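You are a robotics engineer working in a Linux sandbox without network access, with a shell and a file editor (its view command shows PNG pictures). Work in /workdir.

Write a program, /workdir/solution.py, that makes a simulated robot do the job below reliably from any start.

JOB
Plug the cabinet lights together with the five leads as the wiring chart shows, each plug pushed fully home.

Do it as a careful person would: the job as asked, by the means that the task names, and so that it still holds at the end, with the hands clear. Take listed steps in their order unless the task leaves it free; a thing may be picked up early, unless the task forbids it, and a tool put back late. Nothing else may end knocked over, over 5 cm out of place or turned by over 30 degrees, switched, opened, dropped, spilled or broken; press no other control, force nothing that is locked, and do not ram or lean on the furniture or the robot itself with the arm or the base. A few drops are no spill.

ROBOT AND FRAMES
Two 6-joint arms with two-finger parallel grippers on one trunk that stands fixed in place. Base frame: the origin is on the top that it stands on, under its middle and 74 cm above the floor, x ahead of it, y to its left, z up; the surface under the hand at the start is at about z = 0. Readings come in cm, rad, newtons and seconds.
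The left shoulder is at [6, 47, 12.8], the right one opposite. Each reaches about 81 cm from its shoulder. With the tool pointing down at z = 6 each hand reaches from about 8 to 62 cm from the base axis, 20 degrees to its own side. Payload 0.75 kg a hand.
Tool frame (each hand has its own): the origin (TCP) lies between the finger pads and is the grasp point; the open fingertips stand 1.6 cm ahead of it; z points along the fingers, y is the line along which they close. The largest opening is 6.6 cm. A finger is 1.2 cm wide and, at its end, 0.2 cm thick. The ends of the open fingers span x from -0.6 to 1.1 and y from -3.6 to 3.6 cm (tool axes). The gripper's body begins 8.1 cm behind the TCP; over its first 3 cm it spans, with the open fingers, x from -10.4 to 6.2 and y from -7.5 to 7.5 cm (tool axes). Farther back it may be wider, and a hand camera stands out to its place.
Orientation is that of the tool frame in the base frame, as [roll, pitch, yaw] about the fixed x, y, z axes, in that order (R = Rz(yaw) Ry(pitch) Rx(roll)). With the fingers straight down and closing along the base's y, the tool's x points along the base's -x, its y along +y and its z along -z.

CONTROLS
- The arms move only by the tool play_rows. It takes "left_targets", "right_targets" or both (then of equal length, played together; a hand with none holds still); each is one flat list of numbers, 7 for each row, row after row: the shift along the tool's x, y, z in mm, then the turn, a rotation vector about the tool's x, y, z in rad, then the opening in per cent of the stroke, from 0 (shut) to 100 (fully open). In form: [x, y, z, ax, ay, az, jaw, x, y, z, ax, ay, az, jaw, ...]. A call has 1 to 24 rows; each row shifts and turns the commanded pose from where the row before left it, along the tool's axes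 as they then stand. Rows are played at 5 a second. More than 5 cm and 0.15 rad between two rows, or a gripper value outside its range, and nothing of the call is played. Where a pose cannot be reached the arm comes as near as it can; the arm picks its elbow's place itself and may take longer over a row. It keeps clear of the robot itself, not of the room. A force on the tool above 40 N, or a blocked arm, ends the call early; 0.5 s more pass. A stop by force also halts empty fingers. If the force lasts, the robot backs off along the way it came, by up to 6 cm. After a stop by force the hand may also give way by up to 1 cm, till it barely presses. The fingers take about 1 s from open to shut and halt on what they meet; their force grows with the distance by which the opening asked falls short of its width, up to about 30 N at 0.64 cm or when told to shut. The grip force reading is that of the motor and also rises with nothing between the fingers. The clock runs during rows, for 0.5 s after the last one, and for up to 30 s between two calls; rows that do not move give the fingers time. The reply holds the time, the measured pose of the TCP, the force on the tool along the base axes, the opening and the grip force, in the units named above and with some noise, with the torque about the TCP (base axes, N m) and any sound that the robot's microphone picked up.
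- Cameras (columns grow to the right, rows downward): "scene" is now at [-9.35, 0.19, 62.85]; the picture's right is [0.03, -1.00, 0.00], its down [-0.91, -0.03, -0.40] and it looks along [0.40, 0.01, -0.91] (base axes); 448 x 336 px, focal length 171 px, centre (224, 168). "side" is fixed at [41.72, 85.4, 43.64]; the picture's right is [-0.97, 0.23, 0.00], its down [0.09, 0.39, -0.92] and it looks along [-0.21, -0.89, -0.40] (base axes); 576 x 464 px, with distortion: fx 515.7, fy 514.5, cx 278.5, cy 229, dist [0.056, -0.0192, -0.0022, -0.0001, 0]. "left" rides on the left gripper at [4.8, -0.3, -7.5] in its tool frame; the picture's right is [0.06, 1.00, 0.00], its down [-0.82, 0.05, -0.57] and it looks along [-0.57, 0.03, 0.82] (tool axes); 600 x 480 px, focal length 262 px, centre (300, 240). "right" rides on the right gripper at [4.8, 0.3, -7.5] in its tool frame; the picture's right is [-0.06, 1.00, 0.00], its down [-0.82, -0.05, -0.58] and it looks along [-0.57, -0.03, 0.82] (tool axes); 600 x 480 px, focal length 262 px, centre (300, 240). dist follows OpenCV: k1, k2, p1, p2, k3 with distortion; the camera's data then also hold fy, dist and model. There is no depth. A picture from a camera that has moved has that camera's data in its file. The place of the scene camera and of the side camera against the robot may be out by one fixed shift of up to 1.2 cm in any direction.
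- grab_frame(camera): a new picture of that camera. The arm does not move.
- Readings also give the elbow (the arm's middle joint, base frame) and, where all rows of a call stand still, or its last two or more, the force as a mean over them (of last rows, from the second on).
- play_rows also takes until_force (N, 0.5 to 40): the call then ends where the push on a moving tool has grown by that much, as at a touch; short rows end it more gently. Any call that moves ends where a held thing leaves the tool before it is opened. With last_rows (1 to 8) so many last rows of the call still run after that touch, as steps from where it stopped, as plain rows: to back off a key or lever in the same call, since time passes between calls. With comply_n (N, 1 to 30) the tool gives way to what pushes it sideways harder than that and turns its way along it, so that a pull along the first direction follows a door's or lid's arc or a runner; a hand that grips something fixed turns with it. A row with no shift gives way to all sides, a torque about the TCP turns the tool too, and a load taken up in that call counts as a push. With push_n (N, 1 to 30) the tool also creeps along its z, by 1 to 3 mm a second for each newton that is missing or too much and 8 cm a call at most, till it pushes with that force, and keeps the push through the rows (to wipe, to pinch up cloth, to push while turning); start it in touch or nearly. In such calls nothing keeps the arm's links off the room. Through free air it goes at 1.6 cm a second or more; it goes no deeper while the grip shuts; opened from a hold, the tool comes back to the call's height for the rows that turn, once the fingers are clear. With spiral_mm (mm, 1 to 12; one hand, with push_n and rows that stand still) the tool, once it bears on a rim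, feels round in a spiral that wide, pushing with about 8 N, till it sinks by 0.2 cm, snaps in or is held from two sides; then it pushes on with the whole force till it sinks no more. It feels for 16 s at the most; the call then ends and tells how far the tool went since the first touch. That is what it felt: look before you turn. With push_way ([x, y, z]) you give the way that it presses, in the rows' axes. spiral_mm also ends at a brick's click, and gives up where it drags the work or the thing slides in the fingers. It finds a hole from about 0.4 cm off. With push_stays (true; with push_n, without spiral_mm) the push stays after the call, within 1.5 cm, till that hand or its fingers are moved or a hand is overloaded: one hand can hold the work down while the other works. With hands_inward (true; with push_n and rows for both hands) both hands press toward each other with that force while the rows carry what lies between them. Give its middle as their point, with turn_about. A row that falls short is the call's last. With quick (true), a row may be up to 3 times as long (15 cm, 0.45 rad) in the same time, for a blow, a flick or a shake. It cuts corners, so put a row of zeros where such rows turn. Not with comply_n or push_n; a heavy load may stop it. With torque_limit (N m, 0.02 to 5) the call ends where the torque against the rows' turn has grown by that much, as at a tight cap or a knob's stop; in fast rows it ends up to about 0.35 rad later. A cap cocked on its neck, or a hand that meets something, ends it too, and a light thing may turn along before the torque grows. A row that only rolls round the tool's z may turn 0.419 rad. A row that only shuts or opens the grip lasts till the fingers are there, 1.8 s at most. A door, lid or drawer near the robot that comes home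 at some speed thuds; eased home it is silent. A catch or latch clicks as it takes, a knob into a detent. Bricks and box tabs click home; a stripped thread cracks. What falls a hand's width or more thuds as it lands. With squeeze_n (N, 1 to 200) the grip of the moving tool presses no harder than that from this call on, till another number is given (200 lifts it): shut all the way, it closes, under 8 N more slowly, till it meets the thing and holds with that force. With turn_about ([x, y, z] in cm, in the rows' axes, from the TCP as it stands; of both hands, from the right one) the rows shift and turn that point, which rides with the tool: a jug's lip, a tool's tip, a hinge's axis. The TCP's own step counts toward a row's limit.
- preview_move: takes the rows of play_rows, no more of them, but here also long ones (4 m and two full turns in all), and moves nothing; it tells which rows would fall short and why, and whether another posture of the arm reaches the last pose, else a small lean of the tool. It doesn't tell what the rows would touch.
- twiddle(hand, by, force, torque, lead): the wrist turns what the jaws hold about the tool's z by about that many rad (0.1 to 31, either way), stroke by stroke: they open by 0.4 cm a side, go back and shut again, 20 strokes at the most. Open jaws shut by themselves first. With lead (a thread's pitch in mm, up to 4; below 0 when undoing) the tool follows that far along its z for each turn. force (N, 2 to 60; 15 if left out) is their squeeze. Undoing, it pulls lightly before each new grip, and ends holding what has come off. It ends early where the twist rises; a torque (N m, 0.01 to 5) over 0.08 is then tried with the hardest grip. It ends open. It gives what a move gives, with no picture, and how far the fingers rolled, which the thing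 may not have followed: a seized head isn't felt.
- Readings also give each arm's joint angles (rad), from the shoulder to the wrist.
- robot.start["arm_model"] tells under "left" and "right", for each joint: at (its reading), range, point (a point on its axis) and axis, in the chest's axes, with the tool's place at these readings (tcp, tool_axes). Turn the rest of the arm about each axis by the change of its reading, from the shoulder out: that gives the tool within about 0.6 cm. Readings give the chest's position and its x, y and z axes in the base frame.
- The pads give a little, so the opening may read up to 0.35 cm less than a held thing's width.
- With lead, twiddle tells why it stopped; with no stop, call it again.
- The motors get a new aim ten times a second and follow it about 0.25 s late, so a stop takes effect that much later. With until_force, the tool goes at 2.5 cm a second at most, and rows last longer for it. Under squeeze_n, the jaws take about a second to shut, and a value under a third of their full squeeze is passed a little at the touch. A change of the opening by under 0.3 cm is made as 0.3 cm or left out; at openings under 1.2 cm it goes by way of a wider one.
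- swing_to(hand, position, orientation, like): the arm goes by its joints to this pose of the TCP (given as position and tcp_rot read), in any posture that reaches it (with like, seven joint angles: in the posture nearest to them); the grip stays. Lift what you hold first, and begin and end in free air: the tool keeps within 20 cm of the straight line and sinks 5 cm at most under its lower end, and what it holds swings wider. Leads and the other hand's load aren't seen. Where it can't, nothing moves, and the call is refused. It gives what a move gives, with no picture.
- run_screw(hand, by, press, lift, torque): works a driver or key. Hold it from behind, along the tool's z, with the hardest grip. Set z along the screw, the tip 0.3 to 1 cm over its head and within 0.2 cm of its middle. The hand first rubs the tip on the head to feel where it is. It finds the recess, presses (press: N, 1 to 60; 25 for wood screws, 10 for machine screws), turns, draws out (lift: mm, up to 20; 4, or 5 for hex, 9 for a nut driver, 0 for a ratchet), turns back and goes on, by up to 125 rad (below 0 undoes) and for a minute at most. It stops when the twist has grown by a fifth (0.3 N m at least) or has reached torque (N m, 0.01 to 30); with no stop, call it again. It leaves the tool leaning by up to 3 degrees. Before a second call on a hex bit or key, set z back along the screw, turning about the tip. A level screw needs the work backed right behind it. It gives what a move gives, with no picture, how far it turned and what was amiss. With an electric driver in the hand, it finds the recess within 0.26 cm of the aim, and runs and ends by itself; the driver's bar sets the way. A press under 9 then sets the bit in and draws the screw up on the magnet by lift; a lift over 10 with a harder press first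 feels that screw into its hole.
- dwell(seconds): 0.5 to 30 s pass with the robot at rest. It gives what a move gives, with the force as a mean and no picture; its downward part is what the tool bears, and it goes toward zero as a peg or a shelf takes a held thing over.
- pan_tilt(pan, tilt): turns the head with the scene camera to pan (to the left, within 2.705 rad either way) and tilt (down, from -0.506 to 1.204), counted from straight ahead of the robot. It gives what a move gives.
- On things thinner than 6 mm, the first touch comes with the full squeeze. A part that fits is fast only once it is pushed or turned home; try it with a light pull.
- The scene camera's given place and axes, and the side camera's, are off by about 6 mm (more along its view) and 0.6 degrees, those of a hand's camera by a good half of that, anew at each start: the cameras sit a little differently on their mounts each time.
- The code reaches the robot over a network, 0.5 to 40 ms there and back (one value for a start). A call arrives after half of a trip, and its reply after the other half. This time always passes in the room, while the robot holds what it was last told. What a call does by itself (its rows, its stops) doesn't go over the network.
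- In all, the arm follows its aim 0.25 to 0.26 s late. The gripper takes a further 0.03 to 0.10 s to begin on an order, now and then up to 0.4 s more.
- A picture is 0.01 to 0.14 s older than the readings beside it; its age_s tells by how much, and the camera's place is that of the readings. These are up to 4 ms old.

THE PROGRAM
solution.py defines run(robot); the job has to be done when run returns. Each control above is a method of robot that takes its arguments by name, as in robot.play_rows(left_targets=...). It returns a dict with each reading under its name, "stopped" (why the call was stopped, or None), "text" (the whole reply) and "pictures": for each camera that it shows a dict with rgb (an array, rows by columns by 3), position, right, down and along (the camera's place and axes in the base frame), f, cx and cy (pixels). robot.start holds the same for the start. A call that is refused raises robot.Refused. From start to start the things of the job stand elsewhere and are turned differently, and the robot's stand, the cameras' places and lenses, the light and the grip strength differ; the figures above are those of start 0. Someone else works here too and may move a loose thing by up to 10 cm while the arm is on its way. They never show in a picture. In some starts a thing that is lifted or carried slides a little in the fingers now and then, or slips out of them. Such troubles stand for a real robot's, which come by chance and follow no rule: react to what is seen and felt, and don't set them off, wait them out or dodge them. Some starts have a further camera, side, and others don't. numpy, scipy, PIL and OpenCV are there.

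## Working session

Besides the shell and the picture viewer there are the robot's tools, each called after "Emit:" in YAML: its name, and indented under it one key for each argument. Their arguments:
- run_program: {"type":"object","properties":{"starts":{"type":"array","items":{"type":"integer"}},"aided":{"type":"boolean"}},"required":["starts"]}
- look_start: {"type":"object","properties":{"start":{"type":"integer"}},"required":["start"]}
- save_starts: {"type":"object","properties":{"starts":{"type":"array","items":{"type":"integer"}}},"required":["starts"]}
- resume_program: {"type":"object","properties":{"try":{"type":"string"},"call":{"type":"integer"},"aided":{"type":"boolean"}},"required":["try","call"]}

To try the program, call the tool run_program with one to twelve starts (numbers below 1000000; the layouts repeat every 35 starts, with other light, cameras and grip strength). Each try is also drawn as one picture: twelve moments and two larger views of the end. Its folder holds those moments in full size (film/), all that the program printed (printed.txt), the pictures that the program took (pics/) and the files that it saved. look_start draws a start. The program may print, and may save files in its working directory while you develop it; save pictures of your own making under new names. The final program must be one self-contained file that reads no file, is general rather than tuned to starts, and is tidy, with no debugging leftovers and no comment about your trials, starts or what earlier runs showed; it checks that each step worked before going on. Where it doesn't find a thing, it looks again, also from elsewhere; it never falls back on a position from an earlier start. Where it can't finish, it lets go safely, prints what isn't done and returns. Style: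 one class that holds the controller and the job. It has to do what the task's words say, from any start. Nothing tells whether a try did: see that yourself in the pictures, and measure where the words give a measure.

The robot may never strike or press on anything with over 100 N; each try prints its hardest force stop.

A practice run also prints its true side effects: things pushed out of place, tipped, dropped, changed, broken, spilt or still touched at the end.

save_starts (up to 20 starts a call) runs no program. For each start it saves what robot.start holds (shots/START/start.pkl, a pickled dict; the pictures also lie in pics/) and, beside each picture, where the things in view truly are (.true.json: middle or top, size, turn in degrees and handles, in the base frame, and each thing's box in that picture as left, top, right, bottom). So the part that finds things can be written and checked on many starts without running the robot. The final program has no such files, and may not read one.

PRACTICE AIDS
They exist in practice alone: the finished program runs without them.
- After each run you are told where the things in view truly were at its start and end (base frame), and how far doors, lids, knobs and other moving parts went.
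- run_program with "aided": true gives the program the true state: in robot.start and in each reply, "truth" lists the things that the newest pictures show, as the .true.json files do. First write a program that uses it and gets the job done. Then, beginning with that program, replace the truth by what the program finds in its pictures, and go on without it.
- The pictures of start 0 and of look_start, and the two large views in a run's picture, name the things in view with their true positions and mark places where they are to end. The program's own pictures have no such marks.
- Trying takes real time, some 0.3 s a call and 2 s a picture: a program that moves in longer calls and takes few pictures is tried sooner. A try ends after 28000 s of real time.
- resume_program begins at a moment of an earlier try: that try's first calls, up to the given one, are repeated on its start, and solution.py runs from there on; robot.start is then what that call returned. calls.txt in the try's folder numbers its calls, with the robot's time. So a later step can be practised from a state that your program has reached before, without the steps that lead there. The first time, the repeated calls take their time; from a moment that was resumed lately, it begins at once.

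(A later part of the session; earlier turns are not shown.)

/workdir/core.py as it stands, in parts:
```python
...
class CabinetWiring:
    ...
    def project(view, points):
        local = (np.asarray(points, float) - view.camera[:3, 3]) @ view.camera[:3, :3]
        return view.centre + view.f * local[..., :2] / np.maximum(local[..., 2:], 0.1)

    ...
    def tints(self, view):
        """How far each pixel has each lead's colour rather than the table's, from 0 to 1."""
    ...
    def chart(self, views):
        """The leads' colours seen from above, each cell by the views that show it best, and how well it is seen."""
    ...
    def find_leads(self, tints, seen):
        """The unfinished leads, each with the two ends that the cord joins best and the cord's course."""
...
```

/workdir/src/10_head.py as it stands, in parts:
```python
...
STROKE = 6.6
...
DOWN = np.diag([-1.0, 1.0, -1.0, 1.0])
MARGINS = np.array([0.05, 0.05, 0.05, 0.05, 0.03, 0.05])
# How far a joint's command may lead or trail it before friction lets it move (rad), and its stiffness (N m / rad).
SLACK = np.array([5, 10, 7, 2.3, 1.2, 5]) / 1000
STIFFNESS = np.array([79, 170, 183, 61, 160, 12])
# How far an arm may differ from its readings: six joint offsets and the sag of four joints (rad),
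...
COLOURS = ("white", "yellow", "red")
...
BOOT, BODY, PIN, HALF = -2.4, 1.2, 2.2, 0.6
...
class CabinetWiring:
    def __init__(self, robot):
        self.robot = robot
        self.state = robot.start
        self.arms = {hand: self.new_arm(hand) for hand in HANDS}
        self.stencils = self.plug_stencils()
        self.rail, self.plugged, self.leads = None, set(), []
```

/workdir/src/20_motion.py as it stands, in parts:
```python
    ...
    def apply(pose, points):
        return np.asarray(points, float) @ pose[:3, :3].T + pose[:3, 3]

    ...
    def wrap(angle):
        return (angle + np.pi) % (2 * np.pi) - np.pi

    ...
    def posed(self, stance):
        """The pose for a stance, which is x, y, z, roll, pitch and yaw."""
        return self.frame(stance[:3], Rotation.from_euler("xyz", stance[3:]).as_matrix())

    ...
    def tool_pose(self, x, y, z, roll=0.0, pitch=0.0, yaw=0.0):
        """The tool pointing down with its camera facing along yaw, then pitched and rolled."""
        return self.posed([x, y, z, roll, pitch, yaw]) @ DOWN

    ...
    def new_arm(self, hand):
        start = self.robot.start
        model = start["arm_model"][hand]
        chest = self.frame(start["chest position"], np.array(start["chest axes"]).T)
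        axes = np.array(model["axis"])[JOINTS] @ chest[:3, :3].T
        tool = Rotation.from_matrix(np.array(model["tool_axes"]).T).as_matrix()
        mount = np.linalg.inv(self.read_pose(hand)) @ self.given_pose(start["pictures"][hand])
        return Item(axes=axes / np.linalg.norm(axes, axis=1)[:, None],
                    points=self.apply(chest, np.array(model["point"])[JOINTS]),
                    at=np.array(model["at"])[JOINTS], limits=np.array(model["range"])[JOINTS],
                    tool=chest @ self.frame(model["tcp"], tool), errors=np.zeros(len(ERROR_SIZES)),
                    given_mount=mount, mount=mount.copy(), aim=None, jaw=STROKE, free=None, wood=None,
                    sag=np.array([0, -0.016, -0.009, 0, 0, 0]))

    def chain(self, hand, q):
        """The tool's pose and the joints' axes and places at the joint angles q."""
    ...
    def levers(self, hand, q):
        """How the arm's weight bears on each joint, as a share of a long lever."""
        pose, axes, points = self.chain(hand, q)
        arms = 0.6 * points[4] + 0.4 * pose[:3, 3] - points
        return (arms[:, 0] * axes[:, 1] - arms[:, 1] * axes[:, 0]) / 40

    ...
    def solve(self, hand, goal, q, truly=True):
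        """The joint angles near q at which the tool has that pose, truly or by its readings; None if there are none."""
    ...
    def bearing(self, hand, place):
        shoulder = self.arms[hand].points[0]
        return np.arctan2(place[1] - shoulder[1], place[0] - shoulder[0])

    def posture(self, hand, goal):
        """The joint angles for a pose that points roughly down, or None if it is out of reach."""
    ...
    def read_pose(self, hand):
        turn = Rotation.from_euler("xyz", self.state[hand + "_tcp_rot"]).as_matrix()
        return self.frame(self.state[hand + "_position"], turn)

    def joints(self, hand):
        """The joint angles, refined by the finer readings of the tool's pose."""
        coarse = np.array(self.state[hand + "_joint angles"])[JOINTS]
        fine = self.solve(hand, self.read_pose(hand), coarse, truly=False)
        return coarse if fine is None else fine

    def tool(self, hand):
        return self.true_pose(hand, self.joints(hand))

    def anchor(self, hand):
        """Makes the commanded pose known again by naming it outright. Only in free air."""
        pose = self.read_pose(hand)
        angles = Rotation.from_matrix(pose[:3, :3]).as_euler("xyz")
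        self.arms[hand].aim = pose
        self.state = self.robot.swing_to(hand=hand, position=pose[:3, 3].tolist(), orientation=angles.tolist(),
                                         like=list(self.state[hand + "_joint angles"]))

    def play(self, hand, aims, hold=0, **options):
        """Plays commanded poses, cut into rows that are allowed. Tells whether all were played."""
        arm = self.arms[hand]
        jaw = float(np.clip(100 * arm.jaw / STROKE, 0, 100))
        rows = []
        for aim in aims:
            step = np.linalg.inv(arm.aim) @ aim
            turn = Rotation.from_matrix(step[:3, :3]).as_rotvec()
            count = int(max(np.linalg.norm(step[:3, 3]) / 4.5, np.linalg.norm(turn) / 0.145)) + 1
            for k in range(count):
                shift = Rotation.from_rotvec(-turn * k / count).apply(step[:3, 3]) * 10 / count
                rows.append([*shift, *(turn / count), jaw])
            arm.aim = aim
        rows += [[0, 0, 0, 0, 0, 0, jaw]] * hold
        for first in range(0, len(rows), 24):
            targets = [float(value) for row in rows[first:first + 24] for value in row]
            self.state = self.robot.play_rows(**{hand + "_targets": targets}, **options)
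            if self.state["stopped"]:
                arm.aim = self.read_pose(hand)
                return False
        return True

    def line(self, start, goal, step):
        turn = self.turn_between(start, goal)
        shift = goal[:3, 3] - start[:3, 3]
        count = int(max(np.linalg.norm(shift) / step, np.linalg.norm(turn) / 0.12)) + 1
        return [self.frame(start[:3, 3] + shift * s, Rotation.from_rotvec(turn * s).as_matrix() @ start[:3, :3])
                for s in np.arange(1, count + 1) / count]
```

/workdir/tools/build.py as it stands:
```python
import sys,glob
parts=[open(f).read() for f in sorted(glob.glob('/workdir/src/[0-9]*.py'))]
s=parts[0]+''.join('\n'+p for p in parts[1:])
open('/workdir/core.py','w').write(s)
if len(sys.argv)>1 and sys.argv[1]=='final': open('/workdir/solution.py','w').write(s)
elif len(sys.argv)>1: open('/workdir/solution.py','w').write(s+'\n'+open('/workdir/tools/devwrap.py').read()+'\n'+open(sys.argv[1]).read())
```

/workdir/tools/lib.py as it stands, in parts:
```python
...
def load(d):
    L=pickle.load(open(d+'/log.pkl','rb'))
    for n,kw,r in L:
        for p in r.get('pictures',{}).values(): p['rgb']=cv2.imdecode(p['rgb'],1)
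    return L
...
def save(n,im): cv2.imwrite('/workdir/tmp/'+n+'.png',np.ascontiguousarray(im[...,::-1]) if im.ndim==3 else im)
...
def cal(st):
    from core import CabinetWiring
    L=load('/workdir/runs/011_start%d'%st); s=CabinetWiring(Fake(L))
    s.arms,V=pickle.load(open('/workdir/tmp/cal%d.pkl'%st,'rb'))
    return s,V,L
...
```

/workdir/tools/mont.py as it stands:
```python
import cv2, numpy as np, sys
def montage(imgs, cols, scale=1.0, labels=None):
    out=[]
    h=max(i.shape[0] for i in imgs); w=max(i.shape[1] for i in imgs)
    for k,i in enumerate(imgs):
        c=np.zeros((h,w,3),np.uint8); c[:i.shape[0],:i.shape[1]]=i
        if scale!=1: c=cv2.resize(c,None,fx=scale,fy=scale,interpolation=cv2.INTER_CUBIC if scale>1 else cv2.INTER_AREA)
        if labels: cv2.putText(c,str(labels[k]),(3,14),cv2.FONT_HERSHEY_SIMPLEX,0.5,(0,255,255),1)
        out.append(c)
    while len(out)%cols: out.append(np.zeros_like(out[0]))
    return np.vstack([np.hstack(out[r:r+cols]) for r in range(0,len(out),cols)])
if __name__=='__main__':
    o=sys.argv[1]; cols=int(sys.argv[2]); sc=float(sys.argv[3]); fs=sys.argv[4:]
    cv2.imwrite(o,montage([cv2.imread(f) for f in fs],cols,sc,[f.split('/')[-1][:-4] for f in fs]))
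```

```bash
cd /workdir; python3 - <<'E'
s=open('/workdir/src/20_motion.py').read()
s=s.replace("sag=np.array([0, -0.016, -0.009, 0, 0, 0]))","lags={1: SLACK.copy(), -1: -SLACK})")
i=s.index('    def anchor')
s=s[:i]+'''    def anchor(self, hand):
        """Makes the commanded pose known by naming it outright. Only in free air."""
        pose = self.arms[hand].aim = self.read_pose(hand)
        self.state = self.robot.swing_to(hand=hand, position=pose[:3, 3].tolist(), orientation=self.stance(pose)[3:].tolist(),
                                         like=list(self.state[hand + "_joint angles"]))

    def play(self, hand, aims, hold=0, **options):
        """Plays commanded poses, cut into rows that are allowed. Tells whether all were played."""
        arm = self.arms[hand]
        jaw = float(np.clip(100 * arm.jaw / STROKE, 0, 100))
        rows = []
        for aim in aims:
            step = np.linalg.inv(arm.aim) @ aim
            turn = Rotation.from_matrix(step[:3, :3]).as_rotvec()
            count = int(max(np.linalg.norm(step[:3, 3]) / 4.5, np.linalg.norm(turn) / 0.145)) + 1
            for k in range(count):
                shift = Rotation.from_rotvec(-turn * k / count).apply(step[:3, 3]) * 10 / count
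                rows.append([*shift, *(turn / count), jaw])
            arm.aim = aim
        rows += [[0, 0, 0, 0, 0, 0, jaw]] * hold
        for first in range(0, len(rows), 24):
            targets = [float(value) for row in rows[first:first + 24] for value in row]
            self.state = self.robot.play_rows(**{hand + "_targets": targets}, **options)
            if self.state["stopped"] or "now the measured" in self.state["text"]:
                arm.aim = self.read_pose(hand)
                return False
        return True

    def set_jaw(self, hand, width):
        self.arms[hand].jaw = width
        self.play(hand, [], hold=2)
        return self.state[hand + "_width"]

    def command(self, hand, q, ways):
        """What to command so that the joints, moving these ways (-1 to 1), come to rest at q."""
        lags = self.arms[hand].lags
        return q + DROOP * self.levers(hand, q) + (lags[1] * (1 + ways) + lags[-1] * (1 - ways)) / 2

    def drive(self, hand, postures, hold=1):
        """Takes the joints through these postures, and learns from the last how far they trail their command."""
        last, aims = self.joints(hand), []
        for q in postures:
            ways = np.clip((q - last) / 0.0005, -1, 1)
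            aims.append(self.chain(hand, self.command(hand, q, ways))[0])
            last = q
        before = self.joints(hand)
        if not self.play(hand, aims, hold):
            return False
        now = self.joints(hand)
        short = last - now + 0.001 * ways * (np.abs(now - before) < 0.0003)
        for way, lags in self.arms[hand].lags.items():
            lags[:] = np.clip(lags + short * (ways == way), way * SLACK - 0.012, way * SLACK + 0.012)
        return True

    def route(self, hand, start, goal, step):
        """The postures along a straight way between two poses, the wrist turning within its range."""
        a, b = self.stance(start @ DOWN), self.stance(goal @ DOWN)
        for stance in (a, b):
            stance[5] = self.wrap(stance[5] - self.bearing(hand, stance))
        count = int(max(np.linalg.norm(b[:3] - a[:3]) / step, np.abs(b[3:] - a[3:]).max() / min(0.13, 0.1 * step))) + 1
        postures = []
        for stance in np.linspace(a, b, count + 1)[1:]:
            stance[5] += self.bearing(hand, stance)
            postures.append(self.posture(hand, self.tool_pose(*stance)))
        return [q for q in postures if q is not None] if postures[-1] is not None else []

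    def glide(self, hand, *goals, step=3.0):
        """Moves along straight lines through these poses. Tells whether the tool got to the last."""
        postures = []
        for start, goal in zip((self.tool(hand), *goals), goals):
            route = self.route(hand, start, goal, step)
            if not route:
                return False
            postures += route
        return self.drive(hand, postures) and np.linalg.norm(self.tool(hand)[:3, 3] - goals[-1][:3, 3]) < 1.5

    def settle(self, hand, goal, tolerance=0.04, tries=5):
        """Corrects the tool's pose in small steps. Gives the distance that is left."""
        q = self.solve(hand, goal, self.joints(hand))
        for attempt in range(tries + 1):
            off = np.linalg.norm(self.apply(self.tool(hand), [-1, 0, 1]) - self.apply(goal, [-1, 0, 1]))
            if off < tolerance or attempt == tries or q is None or not self.drive(hand, [q]):
                return off
'''
open('/workdir/src/20_motion.py','w').write(s)
s=open('/workdir/src/10_head.py').read()
s=s.replace("MARGINS = np.array([0.05, 0.05, 0.05,","MARGINS = np.array([0.05, 0.05, 0.45,")
s=s.replace("STIFFNESS =","DROOP = np.array([0, -16, -12, 0, 0, 0]) / 1000\nSTIFFNESS =")
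s=s.replace("        self.rail, self","        self.parts = self.plug_parts()\n        self.rail, self")
open('/workdir/src/10_head.py','w').write(s)
E
cat > src/55_plug.py <<'E'
    # ------------------------------------------------------------------ a plug's exact pose

    def plug_parts(self):
        """The corners of a plug's body, boot, pin and the start of its cord."""
        ring = self.way(np.arange(12) * np.pi / 6)
        square = np.array([(y * a, z * b) for a, b in ((HALF, 0.5), (0.5, HALF)) for y in (-1, 1) for z in (-1, 1)])
        sections = [((-BODY, square), (BODY, square)), ((-BODY, 0.42 * ring), (BOOT, 0.28 * ring)),
                    ((BODY, 0.33 * ring), (PIN, 0.33 * ring)), ((BOOT + 0.1, 0.3 * ring), (BOOT - 1, 0.4 * ring))]
        return [np.array([(x, *point) for x, section in part for point in section]) for part in sections]

    def outline(self, view, pose):
        """Points of the plug's body and boot that lie on its outline in the view, and the outward normals there."""
        flats = [np.float32(self.project(view, self.apply(pose, part))) for part in self.parts]
        hulls = [cv2.convexHull(flat, returnPoints=False).ravel() for flat in flats]
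        points, normals = [], []
        for k in (0, 1):
            for a, b in zip(hulls[k], np.roll(hulls[k], -1)):
                edge = flats[k][b] - flats[k][a]
                count = int(np.linalg.norm(edge) / np.linalg.norm(np.ptp(flats[0], axis=0)) * 18)
                for share in (np.arange(count) + 0.5) / max(count, 1):
                    pixel = tuple(map(float, flats[k][a] + share * edge))
                    if all(cv2.pointPolygonTest(flats[n][hulls[n]], pixel, True) < -1 for n in range(4) if n != k):
                        points.append(self.parts[k][a] + share * (self.parts[k][b] - self.parts[k][a]))
                        normals.append([edge[1], -edge[0]] / np.linalg.norm(edge))
        return np.array(points).reshape(-1, 3), np.array(normals).reshape(-1, 2)

    def fit_plug(self, views, colour, stance, spreads):
        """Fits the plug's outline to its colour in the views. Gives its stance and the share of the outline seen."""
        images = [self.tints(view)[..., COLOURS.index(colour)] for view in views]
        first = stance = np.array(stance, float)
        for reach in (0.5, 0.4, 0.3, 0.2, 0.15, 0.15):
            marks, count = [], 0
            for view, image in zip(views, images):
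                points, normals = self.outline(view, self.posed(stance))
                pixels = self.project(view, self.apply(self.posed(stance), points))
                steps = np.arange(-20, 21) * 0.5
                lines = np.moveaxis((pixels[:, None] + normals[:, None] * steps[:, None])[..., ::-1], -1, 0)
                values = ndimage.map_coordinates(image, lines, order=1)
                shown = ndimage.map_coordinates(self.arms[view.hand].free, lines, order=0)[:, 16:25].all(1)
                falls = np.maximum(values[:, :-4] - values[:, 4:], 0)
                window = reach * view.f / np.linalg.norm(stance[:3] - view.camera[:3, 3])
                best = np.argmax(falls * np.exp(-0.5 * (steps[2:-2] / window) ** 2), axis=1)
                near = falls ** 2 * (np.abs(np.arange(falls.shape[1]) - best[:, None]) <= 3) + 1e-9
                good = shown & (falls[np.arange(len(best)), best] > 0.2)
                edges = np.sum(pixels * normals, axis=1) + near @ steps[2:-2] / near.sum(1)
                marks.append((view, points[good], normals[good], edges[good]))
                count += shown.sum()

            def misfits(values):
                pose = self.posed(values)
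                return np.concatenate([np.sum(self.project(view, self.apply(pose, points)) * normals, axis=1) - edges - values[6]
                                       for view, points, normals, edges in marks])

            def costs(values):
                misfit = misfits(np.r_[values])
                return np.r_[np.sign(misfit) * np.sqrt(np.log1p((misfit / (5 * reach)) ** 2)) * 5 * reach,
                             (values[:6] - first) / spreads, values[6] / 0.5]

            values = least_squares(costs, np.r_[stance, 0], method="lm").x
            stance = values[:6]
        self.swell = values[6]
        return stance, np.sum(np.abs(misfits(values)) < 1.2) / max(count, 1)
E
sed -i 's/Rotation.from_euler("xyz", stance\[3:\])/Rotation.from_euler("xyz", stance[3:6])/' src/20_motion.py
python3 tools/build.py; cat >> tools/lib.py <<'E'
def draw_plug(s,v,pose,size=50,sc=4,gamma=0.7,img=None):
    c=s.project(v,pose[:3,3]).round().astype(int); im=np.pad(v.rgb if img is None else img,((200,200),(200,200),(0,0)))
    c=np.clip(c,-100,[700,580]); im=im[c[1]+200-size:c[1]+200+size,c[0]+200-size:c[0]+200+size]
    im=cv2.resize(np.uint8(255*(im/255)**gamma),None,fx=sc,fy=sc,interpolation=cv2.INTER_CUBIC)
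    P,N=s.outline(v,pose); P=np.r_[P,[[2.2,0,0],[1.2,0,.6],[-1.2,0,.6]]]
    for u in s.project(v,s.apply(pose,P)): cv2.circle(im,tuple(np.int32((u-c+size+.5)*sc)),1,(0,255,0),-1)
    return im
E
cat > tmp/a.py <<'E'
from lib import *
from core import *
ims=[]
for st in (1,5,14,18,25):
    s,V,L=cal(st); s.rail=pickle.load(open('tmp/rail%d.pkl'%st,'rb'))
    T,seen=s.chart(V[:6]+V[15:21])
    for l in s.find_leads(T,seen):
        for e in l.ends:
            p=np.r_[e.at,.6]
            vs=[v for v in V if np.linalg.norm(v.camera[:3,3]-p)<20.5 and (np.abs(s.project(v,p)-[300,110])<[270,80]).all()]
            if len(vs)>=2:
                t=time.time(); x,sh=s.fit_plug(vs[:2],l.colour,[*p,0,0,e.yaw],np.array([1,1,.6,.2,.2,.3]))
                print(st,l.colour,x[:3],np.degrees(x[3:]).round(),'%.2f %.2f %.2fs'%(sh,s.swell,time.time()-t))
                ims+=[draw_plug(s,v,s.posed(x),size=42,sc=3) for v in vs[:2]]
save('a',montage(ims[:24],6))
E
./py tmp/a.py
```

```text
1 white [29.95 21.51  0.68] [-25.  14.  78.] 0.62 0.80 0.11s
1 white [ 30.15 -18.76   0.63] [ 25.  -1. -89.] 0.66 -0.20 0.12s
1 white [28.06  3.44  0.89] [ 17.   2. -81.] 0.89 1.64 0.08s
1 white [22.17  9.78  0.8 ] [ 3. -1. 80.] 0.97 0.41 0.07s
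5 white [26.51  3.29  0.63] [-1.  1. 84.] 0.96 0.16 0.07s
5 yellow [ 23.29 -13.32   0.57] [-2. -0. 82.] 0.97 0.49 0.07s
14 white [25.25 -2.53  0.65] [  -1.    1. -102.] 0.82 0.40 0.09s
14 white [ 29.49 -20.43   0.4 ] [ 25.   3. -87.] 0.57 0.54 0.12s
14 white [32.68 19.69  0.36] [-29.   2.  77.] 0.57 0.47 0.10s
14 yellow [19.31 -3.55 -0.16] [34. 11. 92.] 0.57 0.99 0.13s
14 red [19.92 -1.98  1.36] [ -3.   5. -72.] 0.12 -0.04 0.08s
18 white [21.38  3.31  0.56] [  6.   1. 100.] 0.78 0.04 0.11s
18 white [28.82 23.36  0.56] [-18.   0.  80.] 0.52 0.35 0.13s
18 yellow [16.48 -2.73  0.56] [12.  1. 92.] 0.93 -0.07 0.07s
25 white [ 27.46 -14.94   0.93] [ 11.   3. -90.] 0.96 0.85 0.08s
25 white [28.57 25.26  0.51] [-11.   2.  87.] 0.70 0.35 0.11s
25 yellow [ 31.91 -12.6    0.6 ] [-9.  1. 87.] 0.97 -0.13 0.07s
25 red [20.72 14.9   0.74] [ 6.  4. 55.] 0.95 0.30 0.07s
```

View /workdir/tmp/a.png

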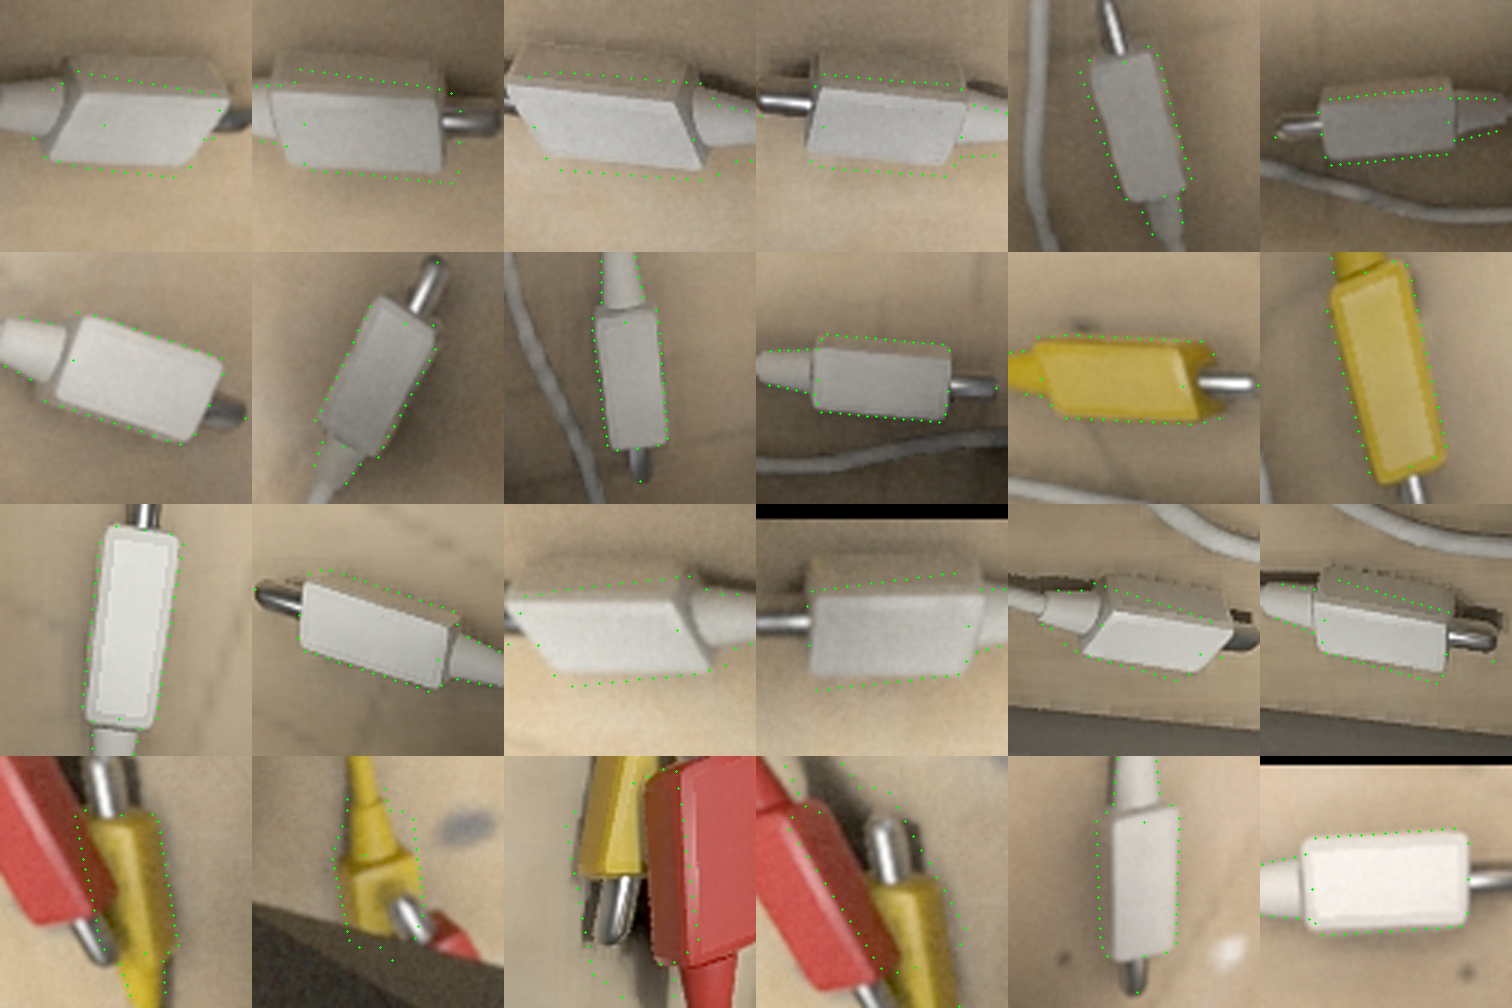

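```bash
cd /workdir; cat > tmp/a.py <<'E'
from lib import *
from core import *
s,V,L=cal(14); a=s.arms['right']; v=V[15+14]
g=np.percentile([v.rgb for v in V[15:]],60,axis=0).astype(np.uint8)
im=np.uint8(255*(g/255)**.5); im=cv2.resize(im,None,fx=2,fy=2)
t=Item(camera=a.mount,f=v.f,centre=v.centre)
for r in np.arange(0,6.1,1):
    for sd in(-1,1):
        for x,y,c in ((-.26-.15*r,3.3,(255,0,0)),(.74+.15*r,3.3,(0,255,0)),(.74+.15*r,3.5+.45*r,(0,0,255))):
            cv2.circle(im,tuple(np.int32(2*s.project(t,[x,sd*y,1.6-r])+.5)),3,c,-1)
save('a',im[300:])
E
./py tmp/a.py
```

```text
(no output)
```

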